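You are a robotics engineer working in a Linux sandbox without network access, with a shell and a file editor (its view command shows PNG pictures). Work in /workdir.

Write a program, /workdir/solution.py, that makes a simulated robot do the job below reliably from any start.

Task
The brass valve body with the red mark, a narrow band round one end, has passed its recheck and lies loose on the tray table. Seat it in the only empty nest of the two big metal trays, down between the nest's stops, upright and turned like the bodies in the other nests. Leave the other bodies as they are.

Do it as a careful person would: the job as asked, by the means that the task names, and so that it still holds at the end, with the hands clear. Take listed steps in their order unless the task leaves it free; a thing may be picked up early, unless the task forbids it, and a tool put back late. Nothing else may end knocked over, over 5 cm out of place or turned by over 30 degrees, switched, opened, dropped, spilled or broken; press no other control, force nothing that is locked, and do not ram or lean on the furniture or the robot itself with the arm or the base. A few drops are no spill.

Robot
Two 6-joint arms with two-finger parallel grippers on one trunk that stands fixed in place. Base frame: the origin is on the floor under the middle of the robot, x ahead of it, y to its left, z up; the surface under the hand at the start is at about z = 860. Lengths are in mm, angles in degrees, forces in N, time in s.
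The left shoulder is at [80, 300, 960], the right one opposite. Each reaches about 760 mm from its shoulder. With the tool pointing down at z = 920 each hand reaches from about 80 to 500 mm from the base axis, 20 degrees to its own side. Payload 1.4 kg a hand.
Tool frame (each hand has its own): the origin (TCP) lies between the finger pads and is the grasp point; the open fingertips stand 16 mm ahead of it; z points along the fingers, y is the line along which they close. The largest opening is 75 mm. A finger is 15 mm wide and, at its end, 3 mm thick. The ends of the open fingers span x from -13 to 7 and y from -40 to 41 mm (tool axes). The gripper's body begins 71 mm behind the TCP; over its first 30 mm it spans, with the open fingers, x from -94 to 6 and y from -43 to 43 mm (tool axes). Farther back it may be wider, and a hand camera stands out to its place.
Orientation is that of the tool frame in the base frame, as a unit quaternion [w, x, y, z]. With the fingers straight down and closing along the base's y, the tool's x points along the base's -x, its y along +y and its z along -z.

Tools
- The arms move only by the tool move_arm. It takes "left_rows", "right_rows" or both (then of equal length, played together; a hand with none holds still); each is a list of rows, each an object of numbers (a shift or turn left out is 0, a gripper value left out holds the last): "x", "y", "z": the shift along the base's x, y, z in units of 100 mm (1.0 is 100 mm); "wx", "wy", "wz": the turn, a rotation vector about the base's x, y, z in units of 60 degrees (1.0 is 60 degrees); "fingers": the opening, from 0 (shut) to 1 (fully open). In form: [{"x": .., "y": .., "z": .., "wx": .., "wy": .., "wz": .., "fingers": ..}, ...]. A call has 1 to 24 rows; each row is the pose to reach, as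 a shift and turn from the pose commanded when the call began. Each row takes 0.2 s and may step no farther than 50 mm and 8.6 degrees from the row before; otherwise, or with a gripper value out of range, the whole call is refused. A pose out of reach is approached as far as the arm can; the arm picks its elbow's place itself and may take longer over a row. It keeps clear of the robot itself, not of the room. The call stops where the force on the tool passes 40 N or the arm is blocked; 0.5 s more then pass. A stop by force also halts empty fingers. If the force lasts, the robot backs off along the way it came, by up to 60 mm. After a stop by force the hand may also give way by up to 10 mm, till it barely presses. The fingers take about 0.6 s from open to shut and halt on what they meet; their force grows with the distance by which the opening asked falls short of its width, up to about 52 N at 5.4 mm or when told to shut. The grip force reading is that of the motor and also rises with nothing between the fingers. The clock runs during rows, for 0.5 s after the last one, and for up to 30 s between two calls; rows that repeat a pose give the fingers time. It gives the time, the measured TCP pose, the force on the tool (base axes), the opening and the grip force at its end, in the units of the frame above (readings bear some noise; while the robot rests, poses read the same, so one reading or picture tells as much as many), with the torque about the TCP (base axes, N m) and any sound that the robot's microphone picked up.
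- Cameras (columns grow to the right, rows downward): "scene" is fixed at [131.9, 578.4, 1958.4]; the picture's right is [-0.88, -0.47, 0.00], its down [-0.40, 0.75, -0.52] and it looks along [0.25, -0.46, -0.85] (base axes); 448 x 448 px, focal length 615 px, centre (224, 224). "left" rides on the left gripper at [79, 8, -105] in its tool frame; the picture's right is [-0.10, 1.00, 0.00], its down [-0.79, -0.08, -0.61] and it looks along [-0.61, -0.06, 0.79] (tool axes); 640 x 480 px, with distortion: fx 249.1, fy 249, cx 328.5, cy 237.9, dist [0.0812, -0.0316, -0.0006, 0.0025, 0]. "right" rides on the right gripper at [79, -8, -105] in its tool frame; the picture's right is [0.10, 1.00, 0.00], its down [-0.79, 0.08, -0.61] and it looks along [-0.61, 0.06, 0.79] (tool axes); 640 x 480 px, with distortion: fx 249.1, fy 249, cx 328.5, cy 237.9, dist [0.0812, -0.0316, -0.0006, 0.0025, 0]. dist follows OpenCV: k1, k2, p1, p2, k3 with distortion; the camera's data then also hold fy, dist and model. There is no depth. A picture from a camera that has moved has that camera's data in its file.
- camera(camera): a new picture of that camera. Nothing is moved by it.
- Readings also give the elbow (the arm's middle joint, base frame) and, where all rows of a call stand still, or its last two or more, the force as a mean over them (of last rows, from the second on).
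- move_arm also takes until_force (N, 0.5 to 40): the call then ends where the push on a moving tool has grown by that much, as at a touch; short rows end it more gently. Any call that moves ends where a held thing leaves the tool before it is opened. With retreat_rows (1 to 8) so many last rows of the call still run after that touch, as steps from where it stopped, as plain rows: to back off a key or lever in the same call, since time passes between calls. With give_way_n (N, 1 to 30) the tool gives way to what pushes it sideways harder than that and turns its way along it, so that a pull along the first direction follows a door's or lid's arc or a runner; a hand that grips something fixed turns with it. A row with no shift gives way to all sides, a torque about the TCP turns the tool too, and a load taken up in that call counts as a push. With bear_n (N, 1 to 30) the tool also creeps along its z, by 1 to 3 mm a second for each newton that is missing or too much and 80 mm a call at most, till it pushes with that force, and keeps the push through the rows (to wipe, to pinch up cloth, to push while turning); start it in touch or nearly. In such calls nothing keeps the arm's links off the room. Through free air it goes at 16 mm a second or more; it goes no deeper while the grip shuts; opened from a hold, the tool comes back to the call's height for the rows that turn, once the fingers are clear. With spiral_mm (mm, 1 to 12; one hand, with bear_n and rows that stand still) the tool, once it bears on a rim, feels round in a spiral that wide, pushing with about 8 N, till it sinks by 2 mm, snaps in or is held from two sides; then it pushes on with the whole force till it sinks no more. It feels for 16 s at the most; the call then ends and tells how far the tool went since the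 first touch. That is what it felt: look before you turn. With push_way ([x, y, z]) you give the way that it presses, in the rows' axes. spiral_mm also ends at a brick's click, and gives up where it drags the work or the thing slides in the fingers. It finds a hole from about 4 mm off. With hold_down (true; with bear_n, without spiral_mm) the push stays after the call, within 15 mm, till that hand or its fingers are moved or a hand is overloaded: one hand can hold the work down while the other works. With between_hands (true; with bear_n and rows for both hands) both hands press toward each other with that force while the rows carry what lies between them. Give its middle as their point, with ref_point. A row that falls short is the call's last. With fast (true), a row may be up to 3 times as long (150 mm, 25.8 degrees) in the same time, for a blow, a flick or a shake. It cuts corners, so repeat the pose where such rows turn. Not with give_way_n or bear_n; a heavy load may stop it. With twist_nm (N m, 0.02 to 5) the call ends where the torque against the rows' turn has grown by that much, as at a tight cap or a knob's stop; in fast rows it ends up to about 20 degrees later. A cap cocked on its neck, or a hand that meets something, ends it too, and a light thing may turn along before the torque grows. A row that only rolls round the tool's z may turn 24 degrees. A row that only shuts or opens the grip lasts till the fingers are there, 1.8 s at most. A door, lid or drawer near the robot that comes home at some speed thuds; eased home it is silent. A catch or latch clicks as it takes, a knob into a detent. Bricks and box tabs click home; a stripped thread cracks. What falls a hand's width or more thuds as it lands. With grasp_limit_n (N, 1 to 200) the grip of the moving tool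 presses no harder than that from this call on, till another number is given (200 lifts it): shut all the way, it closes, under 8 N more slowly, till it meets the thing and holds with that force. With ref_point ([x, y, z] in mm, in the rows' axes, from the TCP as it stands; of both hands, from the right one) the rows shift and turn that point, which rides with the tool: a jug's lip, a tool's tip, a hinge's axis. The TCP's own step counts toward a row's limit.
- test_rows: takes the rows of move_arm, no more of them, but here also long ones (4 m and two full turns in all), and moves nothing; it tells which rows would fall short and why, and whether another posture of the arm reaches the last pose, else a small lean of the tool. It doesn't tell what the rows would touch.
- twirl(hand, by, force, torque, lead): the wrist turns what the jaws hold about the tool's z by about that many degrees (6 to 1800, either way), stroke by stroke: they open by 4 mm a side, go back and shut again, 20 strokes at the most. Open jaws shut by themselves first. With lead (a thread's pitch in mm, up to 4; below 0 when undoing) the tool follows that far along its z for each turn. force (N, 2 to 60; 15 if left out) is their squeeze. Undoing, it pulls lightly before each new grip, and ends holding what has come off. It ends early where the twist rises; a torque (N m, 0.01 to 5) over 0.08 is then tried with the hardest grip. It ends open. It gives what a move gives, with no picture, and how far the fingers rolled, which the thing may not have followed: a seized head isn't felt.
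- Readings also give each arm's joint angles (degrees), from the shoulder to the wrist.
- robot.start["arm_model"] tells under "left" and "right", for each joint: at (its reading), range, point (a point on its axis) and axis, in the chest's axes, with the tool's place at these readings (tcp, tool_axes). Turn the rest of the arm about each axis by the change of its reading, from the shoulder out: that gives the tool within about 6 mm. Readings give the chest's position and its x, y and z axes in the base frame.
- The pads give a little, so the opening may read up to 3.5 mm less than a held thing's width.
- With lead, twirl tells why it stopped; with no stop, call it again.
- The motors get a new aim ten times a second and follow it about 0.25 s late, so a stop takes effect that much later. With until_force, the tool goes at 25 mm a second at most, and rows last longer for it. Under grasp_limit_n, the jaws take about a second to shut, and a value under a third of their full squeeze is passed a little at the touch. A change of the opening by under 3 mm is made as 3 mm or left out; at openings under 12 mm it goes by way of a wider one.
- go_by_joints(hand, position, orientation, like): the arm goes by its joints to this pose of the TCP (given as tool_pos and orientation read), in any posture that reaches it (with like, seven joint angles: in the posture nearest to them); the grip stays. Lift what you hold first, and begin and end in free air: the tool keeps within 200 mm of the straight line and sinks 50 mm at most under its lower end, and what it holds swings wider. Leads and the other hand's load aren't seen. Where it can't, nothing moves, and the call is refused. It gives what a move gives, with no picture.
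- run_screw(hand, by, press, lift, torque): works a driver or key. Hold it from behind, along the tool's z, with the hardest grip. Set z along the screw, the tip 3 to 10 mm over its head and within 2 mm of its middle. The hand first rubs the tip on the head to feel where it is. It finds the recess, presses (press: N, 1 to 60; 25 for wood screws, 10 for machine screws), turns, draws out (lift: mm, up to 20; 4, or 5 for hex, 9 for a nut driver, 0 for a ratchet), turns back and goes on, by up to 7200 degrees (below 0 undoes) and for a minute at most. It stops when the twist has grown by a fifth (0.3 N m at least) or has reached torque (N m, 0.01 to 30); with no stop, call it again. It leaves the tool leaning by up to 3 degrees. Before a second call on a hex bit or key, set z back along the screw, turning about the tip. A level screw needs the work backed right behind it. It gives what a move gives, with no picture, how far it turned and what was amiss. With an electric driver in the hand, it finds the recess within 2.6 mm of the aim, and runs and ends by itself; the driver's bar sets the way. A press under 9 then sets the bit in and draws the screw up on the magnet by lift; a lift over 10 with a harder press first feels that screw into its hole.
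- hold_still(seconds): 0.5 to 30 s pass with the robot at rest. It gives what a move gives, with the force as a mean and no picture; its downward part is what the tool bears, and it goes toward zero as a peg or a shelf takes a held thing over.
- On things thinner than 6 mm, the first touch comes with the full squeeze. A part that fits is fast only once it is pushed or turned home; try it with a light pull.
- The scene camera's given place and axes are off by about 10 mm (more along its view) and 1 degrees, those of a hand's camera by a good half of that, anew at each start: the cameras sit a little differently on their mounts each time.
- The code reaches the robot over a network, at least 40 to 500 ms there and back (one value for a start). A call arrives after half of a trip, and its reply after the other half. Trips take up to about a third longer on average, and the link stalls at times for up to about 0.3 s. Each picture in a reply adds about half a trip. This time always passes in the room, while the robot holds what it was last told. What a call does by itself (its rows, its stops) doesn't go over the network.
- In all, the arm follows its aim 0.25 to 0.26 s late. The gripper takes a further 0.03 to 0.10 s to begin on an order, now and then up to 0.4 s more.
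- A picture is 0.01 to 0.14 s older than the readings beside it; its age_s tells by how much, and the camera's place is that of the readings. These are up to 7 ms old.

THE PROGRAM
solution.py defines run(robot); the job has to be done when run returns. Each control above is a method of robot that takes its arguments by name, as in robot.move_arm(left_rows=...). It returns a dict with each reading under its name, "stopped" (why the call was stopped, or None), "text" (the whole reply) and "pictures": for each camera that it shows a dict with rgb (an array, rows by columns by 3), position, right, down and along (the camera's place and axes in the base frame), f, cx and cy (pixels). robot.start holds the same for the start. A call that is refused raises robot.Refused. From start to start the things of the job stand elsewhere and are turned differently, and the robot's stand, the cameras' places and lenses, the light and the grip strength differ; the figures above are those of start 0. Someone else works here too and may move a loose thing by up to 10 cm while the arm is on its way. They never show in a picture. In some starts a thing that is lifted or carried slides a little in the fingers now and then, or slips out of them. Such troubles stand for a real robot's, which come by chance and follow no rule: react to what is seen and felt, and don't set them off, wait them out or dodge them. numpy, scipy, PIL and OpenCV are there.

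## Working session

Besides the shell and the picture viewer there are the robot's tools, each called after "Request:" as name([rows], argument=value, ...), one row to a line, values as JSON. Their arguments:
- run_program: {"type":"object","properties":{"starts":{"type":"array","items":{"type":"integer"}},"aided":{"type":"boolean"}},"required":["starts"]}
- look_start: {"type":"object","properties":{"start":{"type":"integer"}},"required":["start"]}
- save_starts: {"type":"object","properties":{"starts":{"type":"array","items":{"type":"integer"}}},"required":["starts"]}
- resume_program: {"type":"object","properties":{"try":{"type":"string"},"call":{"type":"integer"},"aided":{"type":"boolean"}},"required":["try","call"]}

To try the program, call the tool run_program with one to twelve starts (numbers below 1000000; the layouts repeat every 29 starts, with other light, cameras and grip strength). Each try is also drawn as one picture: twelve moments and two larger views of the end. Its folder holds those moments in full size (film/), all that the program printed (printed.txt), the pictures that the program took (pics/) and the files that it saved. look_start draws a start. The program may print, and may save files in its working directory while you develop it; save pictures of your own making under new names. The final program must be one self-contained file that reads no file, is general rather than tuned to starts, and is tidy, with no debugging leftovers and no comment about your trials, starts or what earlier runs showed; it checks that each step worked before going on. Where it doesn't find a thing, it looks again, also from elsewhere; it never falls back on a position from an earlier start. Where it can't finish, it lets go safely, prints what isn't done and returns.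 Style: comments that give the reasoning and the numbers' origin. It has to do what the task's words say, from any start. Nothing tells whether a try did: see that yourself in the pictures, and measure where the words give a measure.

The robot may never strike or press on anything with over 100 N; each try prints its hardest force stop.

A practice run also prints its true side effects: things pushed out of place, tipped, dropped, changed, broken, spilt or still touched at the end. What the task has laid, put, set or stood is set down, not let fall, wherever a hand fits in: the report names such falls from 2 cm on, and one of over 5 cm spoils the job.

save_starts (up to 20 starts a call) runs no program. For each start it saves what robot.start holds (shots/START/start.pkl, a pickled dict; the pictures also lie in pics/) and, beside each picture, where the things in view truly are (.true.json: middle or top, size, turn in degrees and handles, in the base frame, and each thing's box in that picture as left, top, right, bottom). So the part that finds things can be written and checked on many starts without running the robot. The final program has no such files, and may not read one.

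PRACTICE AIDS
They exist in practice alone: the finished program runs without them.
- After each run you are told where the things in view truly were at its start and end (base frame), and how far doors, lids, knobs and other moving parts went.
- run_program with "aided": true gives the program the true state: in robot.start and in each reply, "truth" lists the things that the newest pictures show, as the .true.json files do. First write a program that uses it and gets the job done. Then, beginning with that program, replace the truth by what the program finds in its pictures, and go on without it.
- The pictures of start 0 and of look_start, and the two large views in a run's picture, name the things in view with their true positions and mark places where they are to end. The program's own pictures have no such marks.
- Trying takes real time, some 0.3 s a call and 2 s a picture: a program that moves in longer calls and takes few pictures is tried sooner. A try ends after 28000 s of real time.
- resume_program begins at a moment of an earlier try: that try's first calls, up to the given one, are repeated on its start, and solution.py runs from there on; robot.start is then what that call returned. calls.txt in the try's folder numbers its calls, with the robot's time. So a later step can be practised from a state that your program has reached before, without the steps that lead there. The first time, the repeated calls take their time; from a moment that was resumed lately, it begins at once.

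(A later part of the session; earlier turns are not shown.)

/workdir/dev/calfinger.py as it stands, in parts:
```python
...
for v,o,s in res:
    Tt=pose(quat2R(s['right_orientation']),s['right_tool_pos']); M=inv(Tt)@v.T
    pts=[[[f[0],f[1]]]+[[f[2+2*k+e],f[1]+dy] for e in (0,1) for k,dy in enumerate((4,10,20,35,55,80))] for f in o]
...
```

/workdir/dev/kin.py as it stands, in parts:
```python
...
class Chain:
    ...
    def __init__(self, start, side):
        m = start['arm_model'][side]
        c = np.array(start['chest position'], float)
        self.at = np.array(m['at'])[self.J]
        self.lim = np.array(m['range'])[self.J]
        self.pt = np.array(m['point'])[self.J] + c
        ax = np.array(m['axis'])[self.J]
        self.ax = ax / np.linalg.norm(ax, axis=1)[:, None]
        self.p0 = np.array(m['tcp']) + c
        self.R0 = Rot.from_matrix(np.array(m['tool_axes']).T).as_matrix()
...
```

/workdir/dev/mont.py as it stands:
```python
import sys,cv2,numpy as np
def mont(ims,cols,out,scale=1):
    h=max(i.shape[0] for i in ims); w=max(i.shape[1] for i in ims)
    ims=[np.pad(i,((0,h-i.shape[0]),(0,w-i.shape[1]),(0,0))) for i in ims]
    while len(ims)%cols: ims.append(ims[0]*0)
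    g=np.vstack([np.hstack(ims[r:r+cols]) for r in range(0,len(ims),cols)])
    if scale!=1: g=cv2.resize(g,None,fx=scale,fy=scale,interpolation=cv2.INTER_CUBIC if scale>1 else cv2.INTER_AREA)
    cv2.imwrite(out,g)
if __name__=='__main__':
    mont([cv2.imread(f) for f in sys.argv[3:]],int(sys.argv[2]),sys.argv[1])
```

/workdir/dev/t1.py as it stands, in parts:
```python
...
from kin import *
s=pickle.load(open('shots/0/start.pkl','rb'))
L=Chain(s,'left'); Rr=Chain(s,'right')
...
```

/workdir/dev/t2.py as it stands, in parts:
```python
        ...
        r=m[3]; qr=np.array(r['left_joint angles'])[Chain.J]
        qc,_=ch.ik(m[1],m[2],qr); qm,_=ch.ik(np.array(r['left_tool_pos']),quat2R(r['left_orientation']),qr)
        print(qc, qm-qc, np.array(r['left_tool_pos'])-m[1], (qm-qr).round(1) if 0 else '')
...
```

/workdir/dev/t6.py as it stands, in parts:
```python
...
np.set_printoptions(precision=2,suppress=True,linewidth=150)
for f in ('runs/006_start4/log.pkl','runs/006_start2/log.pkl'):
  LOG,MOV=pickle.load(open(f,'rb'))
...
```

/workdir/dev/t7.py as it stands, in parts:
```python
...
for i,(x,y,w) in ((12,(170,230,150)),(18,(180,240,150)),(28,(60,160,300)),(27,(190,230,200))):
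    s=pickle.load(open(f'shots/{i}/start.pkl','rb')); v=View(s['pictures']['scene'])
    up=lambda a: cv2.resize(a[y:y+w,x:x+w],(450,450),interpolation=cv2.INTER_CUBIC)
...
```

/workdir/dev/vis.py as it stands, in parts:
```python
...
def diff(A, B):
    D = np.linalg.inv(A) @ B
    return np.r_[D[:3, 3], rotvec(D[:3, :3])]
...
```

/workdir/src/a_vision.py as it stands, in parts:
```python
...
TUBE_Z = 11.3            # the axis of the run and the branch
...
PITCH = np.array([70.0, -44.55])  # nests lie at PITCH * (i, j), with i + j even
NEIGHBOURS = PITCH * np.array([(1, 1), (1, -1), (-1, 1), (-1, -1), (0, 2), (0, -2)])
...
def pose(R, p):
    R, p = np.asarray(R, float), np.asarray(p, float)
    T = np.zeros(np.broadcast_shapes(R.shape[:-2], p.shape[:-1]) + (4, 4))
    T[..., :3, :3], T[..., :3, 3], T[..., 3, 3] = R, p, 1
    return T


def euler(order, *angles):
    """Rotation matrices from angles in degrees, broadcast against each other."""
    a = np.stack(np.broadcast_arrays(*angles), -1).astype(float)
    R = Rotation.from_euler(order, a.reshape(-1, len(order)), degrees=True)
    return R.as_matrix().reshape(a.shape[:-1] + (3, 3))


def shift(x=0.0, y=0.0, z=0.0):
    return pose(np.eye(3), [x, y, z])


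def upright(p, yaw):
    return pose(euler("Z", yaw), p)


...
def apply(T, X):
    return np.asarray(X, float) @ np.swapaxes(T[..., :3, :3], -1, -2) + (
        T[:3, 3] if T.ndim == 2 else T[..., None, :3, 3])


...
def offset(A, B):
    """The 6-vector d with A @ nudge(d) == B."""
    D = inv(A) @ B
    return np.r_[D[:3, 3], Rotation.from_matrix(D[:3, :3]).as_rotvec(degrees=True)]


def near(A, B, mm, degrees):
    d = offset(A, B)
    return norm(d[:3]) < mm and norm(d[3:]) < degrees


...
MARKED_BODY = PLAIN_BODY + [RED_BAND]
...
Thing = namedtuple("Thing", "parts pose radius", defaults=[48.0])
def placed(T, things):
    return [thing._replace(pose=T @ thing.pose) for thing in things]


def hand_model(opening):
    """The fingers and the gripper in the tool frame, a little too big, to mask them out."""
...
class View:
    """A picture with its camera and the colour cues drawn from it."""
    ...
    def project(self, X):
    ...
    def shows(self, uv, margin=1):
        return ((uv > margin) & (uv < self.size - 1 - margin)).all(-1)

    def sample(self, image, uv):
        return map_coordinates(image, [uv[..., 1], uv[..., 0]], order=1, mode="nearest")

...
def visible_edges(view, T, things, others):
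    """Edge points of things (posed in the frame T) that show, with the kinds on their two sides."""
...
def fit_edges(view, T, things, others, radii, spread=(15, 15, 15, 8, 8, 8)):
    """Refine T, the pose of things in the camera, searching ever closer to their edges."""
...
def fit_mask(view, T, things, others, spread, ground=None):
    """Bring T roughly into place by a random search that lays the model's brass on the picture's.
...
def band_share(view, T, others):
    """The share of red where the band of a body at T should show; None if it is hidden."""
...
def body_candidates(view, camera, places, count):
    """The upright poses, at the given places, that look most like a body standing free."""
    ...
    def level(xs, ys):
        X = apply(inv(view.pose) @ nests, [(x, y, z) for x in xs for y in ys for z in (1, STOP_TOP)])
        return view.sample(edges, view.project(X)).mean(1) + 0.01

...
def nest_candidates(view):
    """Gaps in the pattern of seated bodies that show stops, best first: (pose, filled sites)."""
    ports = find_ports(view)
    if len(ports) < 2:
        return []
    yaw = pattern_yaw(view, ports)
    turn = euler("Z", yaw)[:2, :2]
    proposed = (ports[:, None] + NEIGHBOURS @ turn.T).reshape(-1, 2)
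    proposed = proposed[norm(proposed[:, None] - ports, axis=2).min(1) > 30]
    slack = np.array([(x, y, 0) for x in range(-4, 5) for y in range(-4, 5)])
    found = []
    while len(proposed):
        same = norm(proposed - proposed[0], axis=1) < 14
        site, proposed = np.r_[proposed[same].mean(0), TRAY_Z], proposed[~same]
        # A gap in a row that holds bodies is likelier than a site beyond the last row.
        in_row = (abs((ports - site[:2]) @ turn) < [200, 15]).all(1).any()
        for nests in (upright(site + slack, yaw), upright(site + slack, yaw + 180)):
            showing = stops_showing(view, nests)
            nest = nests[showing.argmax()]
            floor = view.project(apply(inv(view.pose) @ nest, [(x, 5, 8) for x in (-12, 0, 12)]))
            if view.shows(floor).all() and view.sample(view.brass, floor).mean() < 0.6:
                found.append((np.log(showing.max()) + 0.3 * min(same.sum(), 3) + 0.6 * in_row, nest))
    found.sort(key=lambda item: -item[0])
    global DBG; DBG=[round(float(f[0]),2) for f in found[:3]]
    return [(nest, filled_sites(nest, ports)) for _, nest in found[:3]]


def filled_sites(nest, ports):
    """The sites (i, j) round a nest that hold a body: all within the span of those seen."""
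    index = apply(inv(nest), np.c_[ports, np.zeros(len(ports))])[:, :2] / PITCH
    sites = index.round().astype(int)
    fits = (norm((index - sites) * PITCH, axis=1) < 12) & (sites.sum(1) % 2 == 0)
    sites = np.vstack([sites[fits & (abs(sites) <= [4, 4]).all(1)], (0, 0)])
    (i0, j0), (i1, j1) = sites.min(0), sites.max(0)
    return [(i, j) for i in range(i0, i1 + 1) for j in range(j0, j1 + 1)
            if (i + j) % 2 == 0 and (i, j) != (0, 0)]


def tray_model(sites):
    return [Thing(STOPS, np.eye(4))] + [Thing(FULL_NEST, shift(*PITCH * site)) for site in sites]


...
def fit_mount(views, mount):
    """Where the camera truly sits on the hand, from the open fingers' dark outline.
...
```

```bash
cd /workdir; python3 - <<'E'
s=open('src/a_vision.py').read()
s=s.replace("    global DBG; DBG=[round(float(f[0]),2) for f in found[:3]]\n","")
s=s.replace("for _, nest in found[:3]]","for _, nest in found[:4]]")
open('src/a_vision.py','w').write(s)
import pickle,numpy as np,glob
np.set_printoptions(precision=3,suppress=True,linewidth=170)
st=pickle.load(open('shots/0/start.pkl','rb'))
for k,v in st['arm_model']['left'].items(): print(k,v)
print([k for k in st])
for i in (1,5,22,28,57,99):
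    st=pickle.load(open(f'shots/{i}/start.pkl','rb')); m=st['arm_model']['left']
    print(i,st['chest position'],m['point'][0],m['point'][1],m['tcp'],st['left_tool_pos'],st['right_tool_pos'])
LOG,MOV=pickle.load(open('runs/006_start2/log.pkl','rb'))
print(MOV[3])
E
cat dev/t7.py | head -70
```

```text
at [0.32, 26.61, 0.0, 93.15, 60.03, 90.37, -0.25]
range [[-148.0, 173.0], [-88.0, 118.0], [0.0, 0.0], [2.0, 175.0], [-88.0, 88.0], [2.0, 178.0], [-118.0, 118.0]]
point [[60.0, 300.0, -40.9], [80.0, 299.9, 0.0], [80.0, 299.9, 0.0], [198.2, 299.2, 236.0], [440.7, 297.8, 166.5], [480.5, 297.6, 92.7], [441.1, 298.1, 57.2]]
axis [[0.0, 0.0, -1.0], [0.0056, 1.0, 0.0], [0.0, 0.0, 0.0], [0.0056, 1.0, 0.0], [0.0056, 1.0, 0.0], [1.0, -0.0056, 0.0036], [-0.0037, -0.0064, 1.0]]
slides [False, False, False, False, False, False, False]
tcp [397.6, 299.4, -73.9]
tool_axes [[-0.9999, 0.01, -0.0036], [0.01, 0.9999, 0.0065], [0.0037, 0.0064, -1.0]]
['stopped', 'text', 'clock', 'left_tool_pos', 'left_orientation', 'left_ft_force', 'left_moment', 'left_gripper_width', 'left_grasp_force', 'left_joint angles', 'left_elbow', 'right_tool_pos', 'right_orientation', 'right_ft_force', 'right_moment', 'right_gripper_width', 'right_grasp_force', 'right_joint angles', 'right_elbow', 'chest position', 'chest axes', 'pictures', 'arm_model']
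1 [0.1, -0.1, 960.0] [60.0, 300.0, -40.9] [80.0, 300.1, 0.0] [396.6, 302.9, -74.2] [396.6, 303.1, 885.8] [397.5, -302.8, 885.2]
5 [-0.0, -0.0, 959.9] [60.0, 300.0, -40.9] [80.0, 300.1, 0.0] [396.9, 303.1, -74.1] [396.9, 303.1, 885.9] [394.1, -299.7, 885.6]
22 [0.1, -0.0, 960.0] [60.0, 300.0, -40.9] [80.0, 299.9, 0.0] [398.4, 297.5, -74.6] [398.5, 297.4, 885.5] [396.2, -299.7, 884.6]
28 [-0.0, -0.0, 959.8] [60.0, 300.0, -40.9] [80.0, 299.9, 0.0] [396.5, 297.7, -74.6] [396.5, 297.8, 885.3] [396.2, -299.5, 884.2]
57 [-0.0, 0.0, 959.8] [60.0, 300.0, -40.9] [80.0, 300.1, 0.0] [396.3, 301.5, -75.0] [396.2, 301.4, 885.0] [396.8, -302.7, 884.4]
99 [0.2, 0.1, 960.0] [60.0, 300.0, -40.9] [80.0, 300.1, 0.0] [396.8, 300.5, -73.2] [396.8, 300.3, 886.8] [397.8, -300.3, 885.6]
('left', array([451., -78., 950.]), array([[-0.439,  0.643,  0.628],
       [ 0.369,  0.766, -0.527],
       [-0.819,  0.   , -0.574]]), {'stopped': None, 'clock': 9.2, 'left_tool_pos': [450.3, -79.6, 943.9], 'left_orientation': [0.428, 0.303, 0.837, -0.155], 'left_ft_force': [3.3, -4.1, 0.1], 'left_moment': [0.04, 0.06, 0.05], 'left_gripper_width': 74.9, 'left_grasp_force': 0.1, 'left_joint angles': [45.3, 26.0, 0.0, 95.6, 4.4, 94.4, 3.3], 'left_elbow': [155.0, 204.0, 1196.9], 'right_tool_pos': [395.2, -299.6, 885.2], 'right_orientation': [-0.003, -0.005, 1.0, -0.004], 'right_ft_force': [1.2, -0.2, -0.3], 'right_moment': [0.0, 0.02, 0.03], 'right_gripper_width': 74.9, 'right_grasp_force': 0.0, 'right_joint angles': [0.3, 26.8, 0.0, 93.3, 60.4, 90.4, -0.3], 'right_elbow': [199.1, -299.1, 1196.0], "left joints allow a turn about the tool's z of": [120.0, -110.0], 'chest position': [0.2, -0.1, 960.1], 'chest axes': [[1.0, 0.0, 0.0], [0.0, 1.0, 0.0], [0.0, 0.0, 1.0]], 'truth': [{'name': 'red-marked valve body', 'centre':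 [437.0, 16.0, 885.0], 'size': [76.0, 51.0, 51.0], 'yaw': -43.0, 'tilt': 0, 'foot_top_z': [860.0, 911.0]}, {'name': 'empty tray nest', 'top': [641.0, 11.0, 880.0], 'size': [84.0, 68.0], 'yaw': 90.0}, {'name': 'brass valve body', 'centre': [646.0, -128.0, 905.0], 'size': [76.0, 51.0, 51.0], 'yaw': 91.0, 'tilt': 0, 'foot_top_z': [880.0, 931.0]}, {'name': 'brass valve body', 'centre': [690.0, -59.0, 905.0], 'size': [76.0, 51.0, 51.0], 'yaw': 91.0, 'tilt': 0, 'foot_top_z': [880.0, 931.0]}, {'name': 'brass valve body', 'centre': [646.0, -268.0, 905.0], 'size': [76.0, 51.0, 51.0], 'yaw': 92.0, 'tilt': 0, 'foot_top_z': [880.0, 931.0]}, {'name': 'brass valve body', 'centre': [690.0, -199.0, 905.0], 'size': [76.0, 51.0, 51.0], 'yaw': 89.0, 'tilt': 0, 'foot_top_z': [880.0, 931.0]}, {'name': 'brass valve body', 'centre': [690.0, 81.0, 905.0], 'size': [76.0, 51.0, 51.0], 'yaw': 92.0, 'tilt': 0, 'foot_top_z': [880.0, 931.0]}, {'name': 'brass valve body', 'centre': [735.0, -130.0, 905.0], 'size': [76.0, 51.0, 51.0], 'yaw': 89.0, 'tilt': 0, 'foot_top_z': [880.0, 931.0]}, {'name': 'brass valve body', 'centre': [646.0, -451.0, 905.0], 'size': [76.0, 51.0, 51.0], 'yaw': 90.0, 'tilt': 0, 'foot_top_z': [880.0, 931.0]}, {'name': 'brass valve body', 'centre': [735.0, 11.0, 905.0], 'size': [76.0, 51.0, 51.0], 'yaw': 91.0, 'tilt': 0, 'foot_top_z': [880.0, 931.0]}, {'name': 'brass valve body', 'centre': [690.0, -381.0, 905.0], 'size': [76.0, 51.0, 51.0], 'yaw': 91.0, 'tilt': 0, 'foot_top_z': [880.0, 931.0]}, {'name': 'brass valve body', 'centre': [780.0, -59.0, 905.0], 'size': [76.0, 51.0, 51.0], 'yaw': 90.0, 'tilt': 0, 'foot_top_z': [880.0, 931.0]}, {'name': 'brass valve body', 'centre': [735.0, -269.0, 905.0], 'size': [76.0, 51.0, 51.0], 'yaw': 88.0, 'tilt': 0, 'foot_top_z': [880.0, 931.0]}, {'name':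 'brass valve body', 'centre': [780.0, -200.0, 905.0], 'size': [76.0, 51.0, 51.0], 'yaw': 88.0, 'tilt': 0, 'foot_top_z': [880.0, 931.0]}, {'name': 'brass valve body', 'centre': [780.0, 80.0, 905.0], 'size': [76.0, 51.0, 51.0], 'yaw': 89.0, 'tilt': 0, 'foot_top_z': [880.0, 931.0]}, {'name': 'brass valve body', 'centre': [690.0, -522.0, 905.0], 'size': [76.0, 51.0, 51.0], 'yaw': 89.0, 'tilt': 0, 'foot_top_z': [880.0, 931.0]}], 'pictures': {}})
import sys,pickle,json,time,glob
sys.path[:0]=['src','dev']
from a_vision import *
from mont import mont
ims=[];ims2=[]
for i,(x,y,w) in ((12,(170,230,150)),(18,(180,240,150)),(28,(60,160,300)),(27,(190,230,200))):
    s=pickle.load(open(f'shots/{i}/start.pkl','rb')); v=View(s['pictures']['scene'])
    up=lambda a: cv2.resize(a[y:y+w,x:x+w],(450,450),interpolation=cv2.INTER_CUBIC)
    ims.append(up(s['pictures']['scene']['rgb'][...,::-1])); ims2.append(up(np.dstack([(v.brass*255).astype(np.uint8)]*3)))
mont(ims+ims2,4,'dev/a.png')
```

```bash
cd /workdir; cat > src/b_arm.py <<'E'


# ---------------------------------------------------------------- the arms

# Link sizes and joint ranges, from robot.start["arm_model"].  The six angles used here are
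# swing, shoulder, the bends of elbow and wrist (0 is straight), wrist yaw and roll.
SHOULDER_OUT = 20.0
LINKS = np.array([263.9, 252.3, 74.0])
WRIST_IN_TOOL = np.array([-44.0, 0, -166.4])
LOWEST = np.array([-140, -88, 0, -74, -88, -118])
HIGHEST = np.array([140, 118, 161, 101, 88, 118])
# Friction makes each joint trail its command by about this much, measured by small steps to and fro.
PLAY = np.array([0.22, 0.75, 0.3, 0.35, 0.33, 0.35])
DOWN = euler("Y", 180)
FULL_OPENING = 75.0


def forward(q):
    """The tool's pose for joint angles, in a frame on the swing axis at the shoulder's height."""
    pitches = np.radians(np.cumsum(q[..., 1:4], -1))
    out, swing = SHOULDER_OUT + np.sin(pitches) @ LINKS, np.radians(q[..., 0])
    wrist = np.stack([out * np.cos(swing), out * np.sin(swing), np.cos(pitches) @ LINKS], -1)
    R = euler("Z", q[..., 0]) @ euler("YXZ", q[..., 1:4].sum(-1), q[..., 4], q[..., 5])
    return pose(R, wrist - R @ WRIST_IN_TOOL)


def joints(T):
    """The inverse of forward, elbow up; out of reach, the elbow's bend is 0."""
    x, y, z = np.moveaxis(T[..., :3, 3] + T[..., :3, :3] @ WRIST_IN_TOOL, -1, 0)
    swing = np.degrees(np.arctan2(y, x))
    R = euler("Z", -swing) @ T[..., :3, :3]
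    pitch = np.arctan2(R[..., 0, 2], R[..., 2, 2]) % (2 * np.pi)
    yaw, roll = np.arcsin(np.clip(-R[..., 1, 2], -1, 1)), np.arctan2(R[..., 1, 0], R[..., 1, 1])
    upper, fore, wrist = LINKS
    out, up = np.hypot(x, y) - SHOULDER_OUT - wrist * np.sin(pitch), z - wrist * np.cos(pitch)
    bend = np.arccos(np.clip((out ** 2 + up ** 2 - upper ** 2 - fore ** 2) / (2 * upper * fore), -1, 1))
    shoulder = np.arctan2(out, up) - np.arctan2(fore * np.sin(bend), upper + fore * np.cos(bend))
    return np.stack([swing, *np.degrees([shoulder, bend, pitch - shoulder - bend, yaw, roll])], -1)


def leaning(p, azimuth, lean):
    """A tool pose with level jaws whose fingers lean from straight down toward an azimuth."""
    return pose(euler("ZY", azimuth, -np.asarray(lean)) @ DOWN, p)


def attitude(T):
    """A tool's azimuth, the slant of its jaws' line, and its lean."""
    return Rotation.from_matrix(T[:3, :3] @ DOWN.T).as_euler("ZXY", degrees=True) * [1, 1, -1]


def glide(A, B, step):
    """Poses from A to B, about step mm apart, that start and end gently and keep a held body level."""
    a, b = np.r_[A[:3, 3], attitude(A)], np.r_[B[:3, 3], attitude(B)]
    count = int(1.5 * max(norm((b - a)[:3]) / step, norm((b - a)[3:]) / min(step / 3, 7))) + 2
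    t = np.arange(1, count + 1)[:, None] / count
    way = a + (3 * t ** 2 - 2 * t ** 3) * (b - a)
    return pose(euler("ZXY", way[:, 3], way[:, 4], -way[:, 5]) @ DOWN, way[:, :3])


class Stuck(Exception):
    """The job cannot go on."""


class Halted(Exception):
    """The robot ended a move early: something was in the way, or the body left the hand."""


# What a hand camera saw: the joint readings, the thing's pose in the camera, the height of
# the level surface under it, and how far (degrees) the fitted tilt can be trusted.
Sighting = namedtuple("Sighting", "q pose level doubt")


class Arm:
    """One arm.  Its methods take and give true poses, as far as its calibration knows them."""

    def __init__(self, robot, side):
        self.robot, self.side = robot, side
        start = robot.start
        swing, shoulder = np.array(start["arm_model"][side]["point"][:2]) + start["chest position"]
        self.base = shift(swing[0], swing[1], shoulder[2])
        self.bias = np.zeros(6)  # true joint angles less their readings
        self.sag = np.zeros(6)   # the middle of each joint's play, which a load moves
        self.sightings, self.finger_views = [], []
        self.take(start)
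        self.command = self.q
        self.given_mount = self.mount = inv(self.base @ forward(self.q)) @ View(start["pictures"][side]).pose

    def take(self, reply):
        w, x, y, z = reply[self.side + "_orientation"]
        read = pose(Rotation.from_quat([x, y, z, w]).as_matrix(), reply[self.side + "_tool_pos"])
        self.q = joints(inv(self.base) @ read)
        self.opening = reply[self.side + "_gripper_width"]

    def tool(self):
        return self.base @ forward(self.q + self.bias)

    def strain(self, T):
        """0 for tool poses well inside the joints' ranges, 1 near their ends, infinite beyond."""
        true = joints(inv(self.base) @ T)
        room = np.minimum(true - self.bias - LOWEST, HIGHEST - true + self.bias)
        # Near a straight elbow, a few millimetres of reach take many degrees.
        room[..., 2] = np.minimum(room[..., 2], true[..., 2]) / 2
        return np.where((room > 7).all(-1), (np.maximum(25 - room, 0) ** 2).sum(-1) / 18 ** 2, np.inf)

    def send(self, commands, **fingers):
        """Play joint commands as rows, within the robot's limits of 24 rows, 50 mm and 8.6 degrees."""
        rows = [self.command]
        for q in commands:
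            d = offset(forward(rows[-1]), forward(q))
            rows += list(np.linspace(rows[-1], q, int(max(norm(d[:3]) / 45, norm(d[3:]) / 8)) + 2)[1:])
        for first in range(1, len(rows), 20):
            begin, part = forward(self.command), np.array(rows[first:first + 20])
            T = forward(part)
            turns = Rotation.from_matrix(T[:, :3, :3] @ begin[:3, :3].T).as_rotvec(degrees=True)
            values = np.c_[(T[:, :3, 3] - begin[:3, 3]) / 100, turns / 60].tolist()
            reply = self.robot.move_arm(**{self.side + "_rows": [
                dict(zip(("x", "y", "z", "wx", "wy", "wz"), row), **fingers) for row in values]})
            self.take(reply)
            self.command = part[-1]
            if reply["stopped"]:
                self.command = self.q + self.sag
                raise Halted(reply["stopped"])

    def move(self, target, step=25, free=True):
        """Go straight to target, leading each joint by its play; a free move also learns the sag."""
        way = joints(inv(self.base) @ glide(self.tool(), target, step)) - self.bias
        way = np.clip(way, LOWEST + 3, HIGHEST - 3)
        lead, commands = self.command - self.q, []
        for q, change in zip(way, np.diff(way, axis=0, prepend=[self.q])):
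            # The play is crossed within the first tenth of a degree or so of a joint's travel.
            lead = np.clip(lead + 12 * change, self.sag - PLAY, self.sag + PLAY)
            commands.append(q + lead)
        self.send(commands)
        if free:
            self.sag = self.sag + np.where(abs(lead - self.sag) > 0.99 * PLAY, way[-1] - self.q, 0)

    def settle(self, target, step=25, mm=2.0):
        """Move, then correct by the readings what friction and load have left."""
        for _ in range(4):
            self.move(target, step)
            if near(self.tool(), target, mm, mm / 2):
                return

    def relax(self):
        """Command the pose that the arm is in, so that it does not spring when the fingers move."""
        self.send([self.q + self.sag])

    def set_fingers(self, share):
        self.send([self.command] * 2, fingers=share)

    def look(self):
        """A picture with the calibrated camera pose, and the hand as it stands in that picture."""
        view = View(self.robot.camera(camera=self.side)["pictures"][self.side])
        self.q = joints(inv(self.base) @ view.pose @ inv(self.given_mount))
        if self.opening > FULL_OPENING - 1 and len(self.finger_views) < 6:
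            self.finger_views.append(view)
            mount = fit_mount(self.finger_views, self.given_mount)
            self.mount = self.mount if mount is None else mount
        view.pose = self.tool() @ self.mount
        return view, placed(inv(self.mount), [hand_model(self.opening)])

    def seen(self, sighting, bias=None):
        """Where a sighted thing is."""
        bias = self.bias if bias is None else bias
        return self.base @ forward(sighting.q + bias) @ self.mount @ sighting.pose

    def calibrate(self, T, level, doubt):
        """Note a thing seen at T in the camera, and refit the joints' offsets so that all lie level."""
        self.sightings.append(Sighting(self.q, T, level, doubt))
        count = len(self.sightings)

        def misfit(bias):
            # The offsets are about 2 degrees.  They drift with posture, so old sightings fade.
            errors = [bias / 2]
            for age, sighting in enumerate(self.sightings[:-13:-1]):
                T = self.seen(sighting, bias)
                errors.append(np.r_[np.degrees(T[:2, 2]) / sighting.doubt, T[2, 3] - sighting.level] / (1 + age / 3))
            return np.concatenate(errors)

        self.bias = least_squares(misfit, self.bias, loss="soft_l1", f_scale=3).x
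        return self.sightings[count - 1]
E
cat > dev/lib.py <<'E'
import sys,pickle,json,time,glob
sys.path[:0]=['/workdir/dev']
exec(open('/workdir/src/a_vision.py').read()+open('/workdir/src/b_arm.py').read())
import os
if os.path.exists('/workdir/src/c_job.py'): exec(open('/workdir/src/c_job.py').read())
from mont import mont
np.set_printoptions(precision=1,suppress=True,linewidth=170)
def true_body(t):
    b=[a for a in t if a['name'].startswith('red')]
    return upright([*b[0]['centre'][:2],b[0]['foot_top_z'][0]],b[0]['yaw'])@shift(y=12.5) if b else None
def true_nest(t):
    n=[a for a in t if a['name'].startswith('empty')]
    return upright(n[0]['top'],n[0]['yaw'])@shift(y=7.8) if n else None
def overlay(rgb,view,T,things,others,scale=2,col=(0,255,0)):
    im=cv2.resize(np.ascontiguousarray(rgb[...,::-1]),None,fx=scale,fy=scale,interpolation=cv2.INTER_CUBIC) if rgb.shape[1]<=640 else rgb
    X,uv,n,k=visible_edges(view,T,things,others)
    for u in ((uv+.5)*scale).astype(int): im[u[1],u[0]]=col
    return im
E
python3 - <<'E'
exec(open('/workdir/dev/lib.py').read())
np.set_printoptions(precision=2)
for run in ('006_start2','006_start4'):
    LOG,MOV=pickle.load(open(f'runs/{run}/log.pkl','rb'))
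    class R: start=LOG[0][1]
    for side in ('left','right'):
        A=Arm(R,side); E=[]
        for m in MOV:
            if m[0]!=side: continue
            A.take(m[3]); j=np.array(m[3][side+'_joint angles'])[[0,1,3,4,5,6]]
            E.append(A.q-[-j[0],j[1],j[2]-13.76,j[3]+13.76,-(j[4]-90),j[5]]*np.array([1,1,1,1,1,1]))
            assert near(A.base@forward(A.q),pose(Rotation.from_quat(np.roll(m[3][side+'_orientation'],-1)).as_matrix(),m[3][side+'_tool_pos']),1e-6,1e-6)
        E=np.array(E); print(side,E.mean(0),E.std(0),abs(E).max(0)); print(A.q,j)
print(LOG[1][1]['pictures']['left']['right'],LOG[1][1]['pictures']['left']['position'])
E
```

```text
left [ 0.   -0.1   0.17 -0.06 -0.    3.25] [ 0.03  0.09  0.18  0.13  0.07 67.35] [  0.07   0.5    0.97   0.49   0.15 214.21]
[ 0.63 26.15 57.08 97.23  0.22  0.63] [-0.6 26.1 70.9 83.3 89.8 -0.6]
right [51.8  -0.07  0.13 -0.06 -1.35  0.01] [12.95  0.07  0.13  0.11 19.5   0.06] [82.06  0.27  0.48  0.36 87.86  0.13]
[ 0.13 24.9  60.13 95.08 -0.23  0.47] [ 0.1 24.9 73.8 81.3 89.8  0.4]
left [ 0.01  0.   -0.05  0.05  0.01  5.94] [ 0.03  0.07  0.12  0.11  0.06 67.92] [  0.09   0.13   0.31   0.26   0.15 214.45]
[ 0.23 26.03 57.81 96.51  0.23  0.35] [-0.2 25.9 71.7 82.7 89.8 -0.3]
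right [54.37  0.03 -0.08  0.06  0.36  0.01] [15.2   0.07  0.14  0.11 19.36  0.06] [98.02  0.19  0.44  0.33 84.44  0.15]
[ 0.86 24.8  59.71 95.49 -0.    1.2 ] [ 0.9 24.8 73.5 81.7 90.   1.2]
[0.42 0.9  0.05] [ 315.7   35.5 1009.8]
```

```bash
cd /workdir; python3 - <<'E'
s=open('src/a_vision.py').read()
a=s.index('def filled_sites'); b=s.index('def tray_model')
s=s[:a]+'''def filled_sites(view, nest):
    """The sites (i, j) round a nest that show a body and hang together with it."""
    solid = np.array([(x, 0, TUBE_Z) for x in (-26, -16, 0, 16, 26)] + [(0, -18, TUBE_Z), (0, 0, 28)])
    sites, tried = [(0, 0)], {(0, 0)}
    for site in sites:
        for i, j in ((np.array(site) + NEIGHBOURS / PITCH).round().astype(int)).tolist():
            if (i, j) not in tried and max(abs(i), abs(j)) <= 4:
                tried.add((i, j))
                uv = view.project(apply(inv(view.pose) @ nest @ shift(*PITCH * (i, j)), solid))
                shown = view.shows(uv)
                if shown.sum() >= 3 and view.sample(view.brass, uv[shown]).mean() > 0.7:
                    sites.append((i, j))
    return sites[1:]


'''+s[b:]
s=s.replace("return [(nest, filled_sites(nest, ports)) for _, nest in found[:4]]","return [nest for _, nest in found[:4]]")
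s=s.replace("that show stops, best first: (pose, filled sites).","that show stops, best first.")
open('src/a_vision.py','w').write(s)
E
cat > dev/t8.py <<'E'
exec(open('/workdir/dev/lib.py').read())
for i in sorted(int(p.split('/')[1]) for p in glob.glob('shots/*')):
    s=pickle.load(open(f'shots/{i}/start.pkl','rb')); v=View(s['pictures']['scene']); n=nest_candidates(v)[0]
    S=filled_sites(v,n); print(i,len(S),np.min(S,0),np.max(S,0),[x for x in [(-1,-1),(1,-1),(0,-2),(-2,0)] if x not in S],end=' | ')
E
python3 dev/t8.py; echo
cat > dev/t9.py <<'E'
exec(open('/workdir/dev/lib.py').read())
ims=[]
for run in ('006_start2','006_start4'):
    LOG,MOV=pickle.load(open(f'runs/{run}/log.pkl','rb'))
    class R: start=LOG[0][1]
    for side in ('left','right'):
        A=Arm(R,side); V=[]
        for tag,r in LOG[1:]:
            if r['side']!=side: continue
            V.append(View(r['pictures'][side]))
            if len(V) in (1,2,3,5,8,18):
                t=time.time(); m=fit_mount(V,A.given_mount); print(run,side,len(V),None if m is None else offset(A.given_mount,m),round(time.time()-t,2))
        m=fit_mount(V[9:10],A.given_mount); print('  nest',None if m is None else offset(A.given_mount,m))
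E
python3 dev/t9.py
```

```text
0 14 [-4  0] [1 4] [(-1, -1), (1, -1), (0, -2)] | 1 7 [-4  0] [1 3] [(-1, -1), (1, -1), (0, -2)] | 2 7 [-4  0] [1 2] [(-1, -1), (1, -1), (0, -2)] | 3 14 [-4  0] [1 4] [(-1, -1), (1, -1), (0, -2)] | 4 14 [-4  0] [1 4] [(-1, -1), (1, -1), (0, -2)] | 5 13 [-4  0] [1 4] [(-1, -1), (1, -1), (0, -2)] | 6 14 [-4  0] [1 4] [(-1, -1), (1, -1), (0, -2)] | 7 10 [-4  0] [1 4] [(-1, -1), (1, -1), (0, -2)] | 8 14 [-4  0] [1 4] [(-1, -1), (1, -1), (0, -2)] | 9 14 [-4  0] [1 4] [(-1, -1), (1, -1), (0, -2)] | 10 11 [-3  0] [1 4] [(-1, -1), (1, -1), (0, -2)] | 11 11 [-4  0] [1 4] [(-1, -1), (1, -1), (0, -2)] | 12 14 [-4  0] [1 4] [(-1, -1), (1, -1), (0, -2)] | 13 9 [-4  0] [1 3] [(-1, -1), (1, -1), (0, -2)] | 14 13 [-4  0] [1 4] [(-1, -1), (1, -1), (0, -2)] | 15 8 [-2  0] [1 4] [(-1, -1), (1, -1), (0, -2)] | 16 11 [-3  0] [1 4] [(-1, -1), (1, -1), (0, -2)] | 17 9 [-3  0] [1 4] [(-1, -1), (1, -1), (0, -2)] | 18 14 [-4  0] [1 4] [(-1, -1), (1, -1), (0, -2)] | 19 14 [-4  0] [1 4] [(-1, -1), (1, -1), (0, -2)] | 20 14 [-4  0] [1 4] [(-1, -1), (1, -1), (0, -2)] | 
006_start2 left 1 [ 4.8  2.5  5.2  0.1 -0.3 -0.3] 0.13
006_start2 left 2 [ 4.9  2.5  5.1  0.1 -0.4 -0.3] 0.07
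006_start2 left 3 [ 5.2  2.4  5.   0.1 -0.5 -0.3] 0.08
006_start2 left 5 [ 5.1  2.4  5.1  0.1 -0.4 -0.3] 0.09
006_start2 left 8 [ 5.2  2.4  5.1  0.1 -0.5 -0.2] 0.09
  nest [ 5.   2.7  4.7  0.1 -0.4 -0.2]
006_start2 right 1 [-0.8 -0.8 -7.2  0.9  0.6 -0.1] 0.06
006_start2 right 2 [-0.2 -1.  -7.1  0.8  0.3  0. ] 0.07
006_start2 right 3 [ 0.  -0.9 -7.1  0.8  0.3  0.1] 0.07
006_start2 right 5 [ 0.3 -1.  -7.   0.8  0.2  0.1] 0.07
006_start2 right 8 [ 0.3 -1.  -7.1  0.7  0.2  0.2] 0.06
006_start2 right 18 [ 0.3 -1.1 -7.2  0.6  0.2  0.2] 0.08
  nest [ 1.2 -1.8 -7.5  0.3 -0.2  0.2]
006_start4 left 1 [ 0.8 -2.   4.4 -0.  -0.5 -0.2] 0.06
006_start4 left 2 [ 0.5 -2.   4.7  0.1 -0.4 -0.2] 0.06
006_start4 left 3 [ 0.6 -1.9  4.5  0.1 -0.4 -0.3] 0.06
006_start4 left 5 [ 0.5 -1.9  4.4  0.1 -0.4 -0.3] 0.06
006_start4 left 8 [ 0.5 -2.   4.4  0.  -0.3 -0.3] 0.06
006_start4 left 18 [ 0.5 -2.   4.4  0.  -0.3 -0.2] 0.08
  nest [ 0.6 -2.1  4.5  0.  -0.4 -0.2]
006_start4 right 1 [-4.6  0.8  1.9  0.2 -0.1 -0.5] 0.06
006_start4 right 2 [-4.6  0.7  2.   0.2 -0.2 -0.5] 0.06
006_start4 right 3 [-4.8  0.7  2.1  0.2 -0.1 -0.5] 0.06
006_start4 right 5 [-4.8  0.8  2.1  0.2 -0.1 -0.4] 0.06
006_start4 right 8 [-4.9  0.8  2.   0.2 -0.1 -0.5] 0.06
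006_start4 right 18 [-4.9  0.8  2.   0.2 -0.1 -0.5] 0.07
  nest [-5.   0.9  2.1  0.3  0.  -0.4]Traceback (most recent call last):
  File "/workdir/dev/t8.py", line 4, in <module>
    S=filled_sites(v,n); print(i,len(S),np.min(S,0),np.max(S,0),[x for x in [(-1,-1),(1,-1),(0,-2),(-2,0)] if x not in S],end=' | ')
                                        ~~~~~~^^^^^
    return _wrapreduction(a, np.minimum, 'min', axis, None, out,
                          keepdims=keepdims, initial=initial, where=where)
    return ufunc.reduce(obj, axis, dtype, out, **passkwargs)
           ~~~~~~~~~~~~^^^^^^^^^^^^^^^^^^^^^^^^^^^^^^^^^^^^^
ValueError: zero-size array to reduction operation minimum which has no identity
```

```bash
cd /workdir; cat > dev/t8.py <<'E'
exec(open('/workdir/dev/lib.py').read())
np.set_printoptions(precision=2)
for i in sorted(int(p.split('/')[1]) for p in glob.glob('shots/*')):
    s=pickle.load(open(f'shots/{i}/start.pkl','rb')); v=View(s['pictures']['scene']); n=nest_candidates(v)[0]
    S=filled_sites(v,n); 
    solid = np.array([(x, 0, TUBE_Z) for x in (-26, -16, 0, 16, 26)] + [(0, -18, TUBE_Z), (0, 0, 28)])
    print(i,len(S),np.array([v.sample(v.brass,v.project(apply(inv(v.pose) @ n @ shift(*PITCH * x), solid))).mean() for x in [(-1,1),(1,1),(-2,0),(1,-1),(-1,-1),(2,0)]]), [x for x in S if x[1]<0 or x[0]>1])
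s=pickle.load(open(f'shots/21/start.pkl','rb')); v=View(s['pictures']['scene'])
mont([s['pictures']['scene']['rgb'][...,::-1],np.dstack([(v.brass*255).astype(np.uint8)]*3)],2,'dev/a.png',1.5)
E
python3 dev/t8.py
```

```text
0 14 [1.   0.92 1.   0.   0.   0.  ] []
1 7 [0.85 0.64 0.84 0.   0.   0.  ] []
2 7 [0.98 0.92 0.97 0.   0.   0.  ] []
3 14 [0.89 0.91 0.95 0.   0.   0.  ] []
4 14 [1. 1. 1. 0. 0. 0.] []
5 13 [0.91 0.89 0.98 0.   0.   0.  ] []
6 14 [0.99 0.94 0.98 0.   0.   0.  ] []
7 10 [0.91 0.88 1.   0.   0.   0.  ] []
8 14 [1.   0.94 0.99 0.   0.   0.  ] []
9 14 [0.99 0.98 0.95 0.   0.   0.  ] []
10 11 [0.99 1.   0.96 0.   0.   0.  ] []
11 11 [0.91 0.91 0.99 0.   0.   0.  ] []
12 14 [1. 1. 1. 0. 0. 0.] []
13 9 [0.99 1.   0.96 0.   0.   0.  ] []
14 13 [0.98 0.99 0.93 0.   0.   0.  ] []
15 8 [0.95 1.   0.96 0.   0.   0.  ] []
16 11 [0.97 0.97 0.93 0.   0.   0.  ] []
17 9 [1.   0.96 0.96 0.   0.   0.  ] []
18 14 [1.   1.   0.99 0.   0.   0.  ] []
19 14 [0.96 0.98 0.95 0.   0.   0.07] []
20 14 [0.94 0.88 0.94 0.   0.   0.  ] []
21 0 [0.59 0.91 0.63 0.   0.   0.  ] []
22 5 [0.86 0.9  0.94 0.   0.   0.  ] []
23 6 [1.   1.   0.97 0.   0.   0.  ] []
24 7 [0.86 0.86 0.87 0.   0.   0.  ] []
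25 12 [0.99 0.96 0.82 0.   0.   0.  ] []
26 14 [1.   0.97 1.   0.   0.   0.  ] []
27 0 [0.53 0.67 0.75 0.   0.   0.  ] []
28 2 [0.92 0.6  0.92 0.   0.   0.  ] []
29 11 [1. 1. 1. 0. 0. 0.] []
30 13 [0.98 0.99 0.9  0.   0.   0.  ] []
33 10 [0.98 0.94 0.98 0.   0.   0.  ] []
34 14 [0.99 0.89 0.94 0.   0.   0.  ] []
36 6 [1.   0.93 0.99 0.   0.   0.  ] []
38 14 [1.   0.98 0.99 0.   0.   0.  ] []
41 2 [0.89 0.71 0.89 0.   0.   0.  ] []
44 14 [1.   0.93 0.99 0.   0.   0.  ] []
47 9 [0.99 0.97 0.71 0.   0.   0.  ] []
50 9 [0.98 1.   0.99 0.   0.   0.  ] []
51 5 [0.9  0.89 0.95 0.   0.   0.  ] []
54 14 [0.95 0.89 0.92 0.   0.   0.  ] []
57 14 [0.99 0.93 1.   0.   0.   0.  ] []
59 14 [1.   0.98 0.99 0.   0.   0.  ] []
70 4 [0.93 0.99 0.97 0.   0.   0.  ] []
76 13 [0.96 0.92 0.87 0.   0.   0.  ] []
80 11 [0.74 0.81 0.8  0.   0.   0.02] []
86 14 [0.91 0.97 0.98 0.   0.   0.  ] []
99 8 [0.97 0.96 0.99 0.   0.   0.  ] []
115 5 [0.93 1.   0.92 0.   0.   0.  ] []
```

View /workdir/dev/a.png

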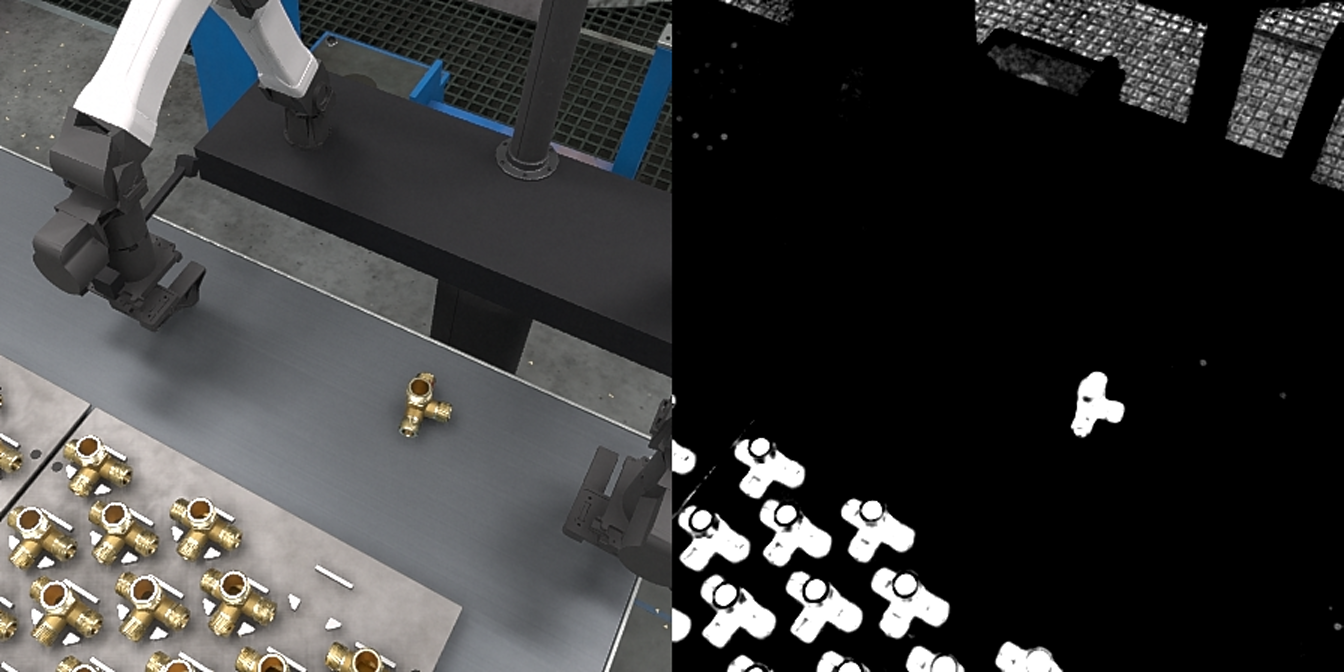

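```bash
cd /workdir; sed -i 's/if shown.sum() >= 3 and view.sample(view.brass, uv\[shown\]).mean() > 0.7:/if shown.sum() >= 3 and view.sample(view.brass, uv[shown]).mean() > 0.35:/' src/a_vision.py
cat > dev/t10.py <<'E'
exec(open('/workdir/dev/lib.py').read())
BODY=[Thing(MARKED_BODY,np.eye(4))]
ims=[]
for run in ('006_start2','006_start4'):
    LOG,MOV=pickle.load(open(f'runs/{run}/log.pkl','rb'))
    class R: start=LOG[0][1]
    N=true_nest(R.start['truth'])
    for tag,r in LOG[1:]:
        if tag!='body': continue
        side=r['side']; A=Arm(R,side); A.take(r['read'])
        R.camera=lambda camera: r
        t=time.time(); v,hand=A.look(); B=true_body(r['truth'])
        g=np.stack(np.meshgrid(np.arange(-200,201,5.),np.arange(-200,201,5.),0),-1).reshape(-1,3)+B[:3,3]
        g=g[apply(inv(N),g)[:,1]>60]
        c=body_candidates(v,v.pose,g,3); t1=time.time()-t
        out=[]
        for x in c:
            T=fit_mask(v,inv(v.pose)@x,BODY,hand,(10,10,10,3,3,10)); f=fit_edges(v,T,BODY,hand,(5,3,2,2)); out.append((f.support,f.pose))
        if not out: print(run,side,'none'); continue
        s,T=max(out,key=lambda a:a[0])
        print(run[4:],side,attitude(A.tool()),[round(float(a[0]),2) for a in out],offset(B,v.pose@T),band_share(v,T,hand),round(t1,1),round(time.time()-t,1))
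        ims.append(overlay(r['pictures'][side]['rgb'],v,T,BODY,hand,1))
mont(ims[:8]+ims[16:24],4,'dev/a.png',0.7)
E
python3 dev/t10.py
```

```text
start2 left [-20.2  -0.5  30.5] [0.36, 0.3, 0.34] [ 10.4  -8.3  -8.2  -9.8 -14.4 178.4] None 0.2 1.9
start2 left [ 9.8 -0.1 49.7] [0.28, 0.45, 0.17] [  7.2 -11.8  -6.5   4.6  -5.4   0.1] 0.42857142857142855 0.2 2.3
start2 left [-39.8  -0.   54.2] [0.16, 0.19, 0.15] [  55.7   22.2   28.5    2.1   -2.3 -153.7] 0.0 0.1 1.5
006_start2 left none
006_start2 left none
start2 right [20.2  0.6 30.7] [0.74, 0.59, 0.61] [  2.9  -6.3 -11.4  -5.2   2.    0.8] 0.6212121212121212 0.2 1.8
start2 right [-9.8 -0.2 49.3] [0.58, 0.19, 0.21] [  7.4  -3.5 -10.4  -2.9   1.6   0.1] 0.5789473684210527 0.2 2.8
start2 right [39.7  0.2 54.8] [0.44, 0.5, 0.21] [  3.8   0.6 -13.7  -1.4   2.5   1.1] 0.5 0.2 1.8
start2 right [39.8  0.3 30.7] [0.62, 0.56, 0.45] [-0.  -3.3 -8.4 -3.5  3.   1.4] 0.8936170212765957 0.1 1.9
start2 right [40.   0.1 31.3] [0.36, 0.15, 0.52] [ 0.7 -9.9 -5.7  2.2  1.4 -0.3] 0.896551724137931 0.1 1.7
start2 right [69.7  0.  39.4] [0.39, 0.62, 0.47] [  0.   -3.3 -10.3  -4.    2.5   1.6] 0.5789473684210527 0.2 1.7
start2 right [99.8 -0.4 44.7] [0.61, 0.5, 0.31] [-1.8 -4.5 -6.3 -3.6  1.9  0.4] 0.2631578947368421 0.2 1.6
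start2 right [100.3  -0.7  25.6] [0.66, 0.26, 0.52] [-0.7 -6.8 -7.3 -2.7  1.9  0.8] 0.47368421052631576 0.1 1.5
start4 left [-20.4  -0.2  29.8] [0.76, 0.28, 0.21] [ 8.1 10.4  6.3  2.8 -1.2 -0.8] 0.9642857142857143 0.2 2.1
start4 left [ 9.7  0.2 49.7] [0.6, 0.45, 0.27] [ 9.7  8.7  6.3  2.1 -1.5 -0.1] 0.7837837837837838 0.3 2.5
start4 left [-40.1  -0.3  54.5] [0.3, 0.14, 0.18] [  13.6  127.3   -2.2    7.3    8.7 -102.6] 0.0 0.3 1.4
start4 left [-40.1  -0.2  30.7] [0.76, 0.45, 0.65] [ 6.6  9.6  5.7  2.8 -1.1 -0.4] 0.9782608695652174 0.1 2.1
start4 left [-69.8  -0.6  39. ] [0.64, 0.15, 0.21] [ 6.7  9.7  8.7  3.1 -1.  -0.8] 1.0 0.2 2.4
start4 left [-99.9   0.3  44.7] [0.44, 0.64, 0.2] [ 7.1  8.9  7.8  3.6 -1.2 -1.5] 0.8846153846153846 0.3 2.4
start4 left [-100.3    0.3   25.5] [0.7, 0.52, 0.36] [10.4 11.3  4.8  3.5 -1.5 -0.6] 0.9583333333333334 0.1 2.2
start4 right [20.2  0.1 29.6] [0.53, 0.75, 0.19] [ 7.1  2.9 -6.8 -3.3 -3.   3.5] 0.7631578947368421 0.1 2.2
start4 right [-9.9  0.3 49.7] [0.57, 0.49, 0.21] [  9.2   7.8 -12.9  -2.4  -6.4   0. ] 0.8157894736842105 0.3 2.5
start4 right [39.6  0.1 54.1] [0.65, 0.27, 0.22] [ 2.5  7.2 -8.8 -2.2 -3.7  4.8] 0.7222222222222222 0.2 2.2
start4 right [40.   0.  30.5] [0.29, 0.5, 0.2] [ 2.9  5.6 -7.3 -3.4  2.5  2.9] None 0.1 1.8
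start4 right [69.6  0.3 39.2] [0.54, 0.22, 0.25] [ 0.3  3.4 -3.  -4.3  2.9  9. ] None 0.1 2.0
start4 right [99.9 -0.2 45.1] [0.24, 0.75, 0.22] [ 1.5 -0.6  2.5 -5.2 -0.1  2. ] 0.825 0.2 2.3
start4 right [100.2  -0.5  25.6] [0.17, 0.76, 0.18] [ 3.4 -1.9 -2.8 -5.1 -2.   2.9] 0.925 0.1 2.3
```

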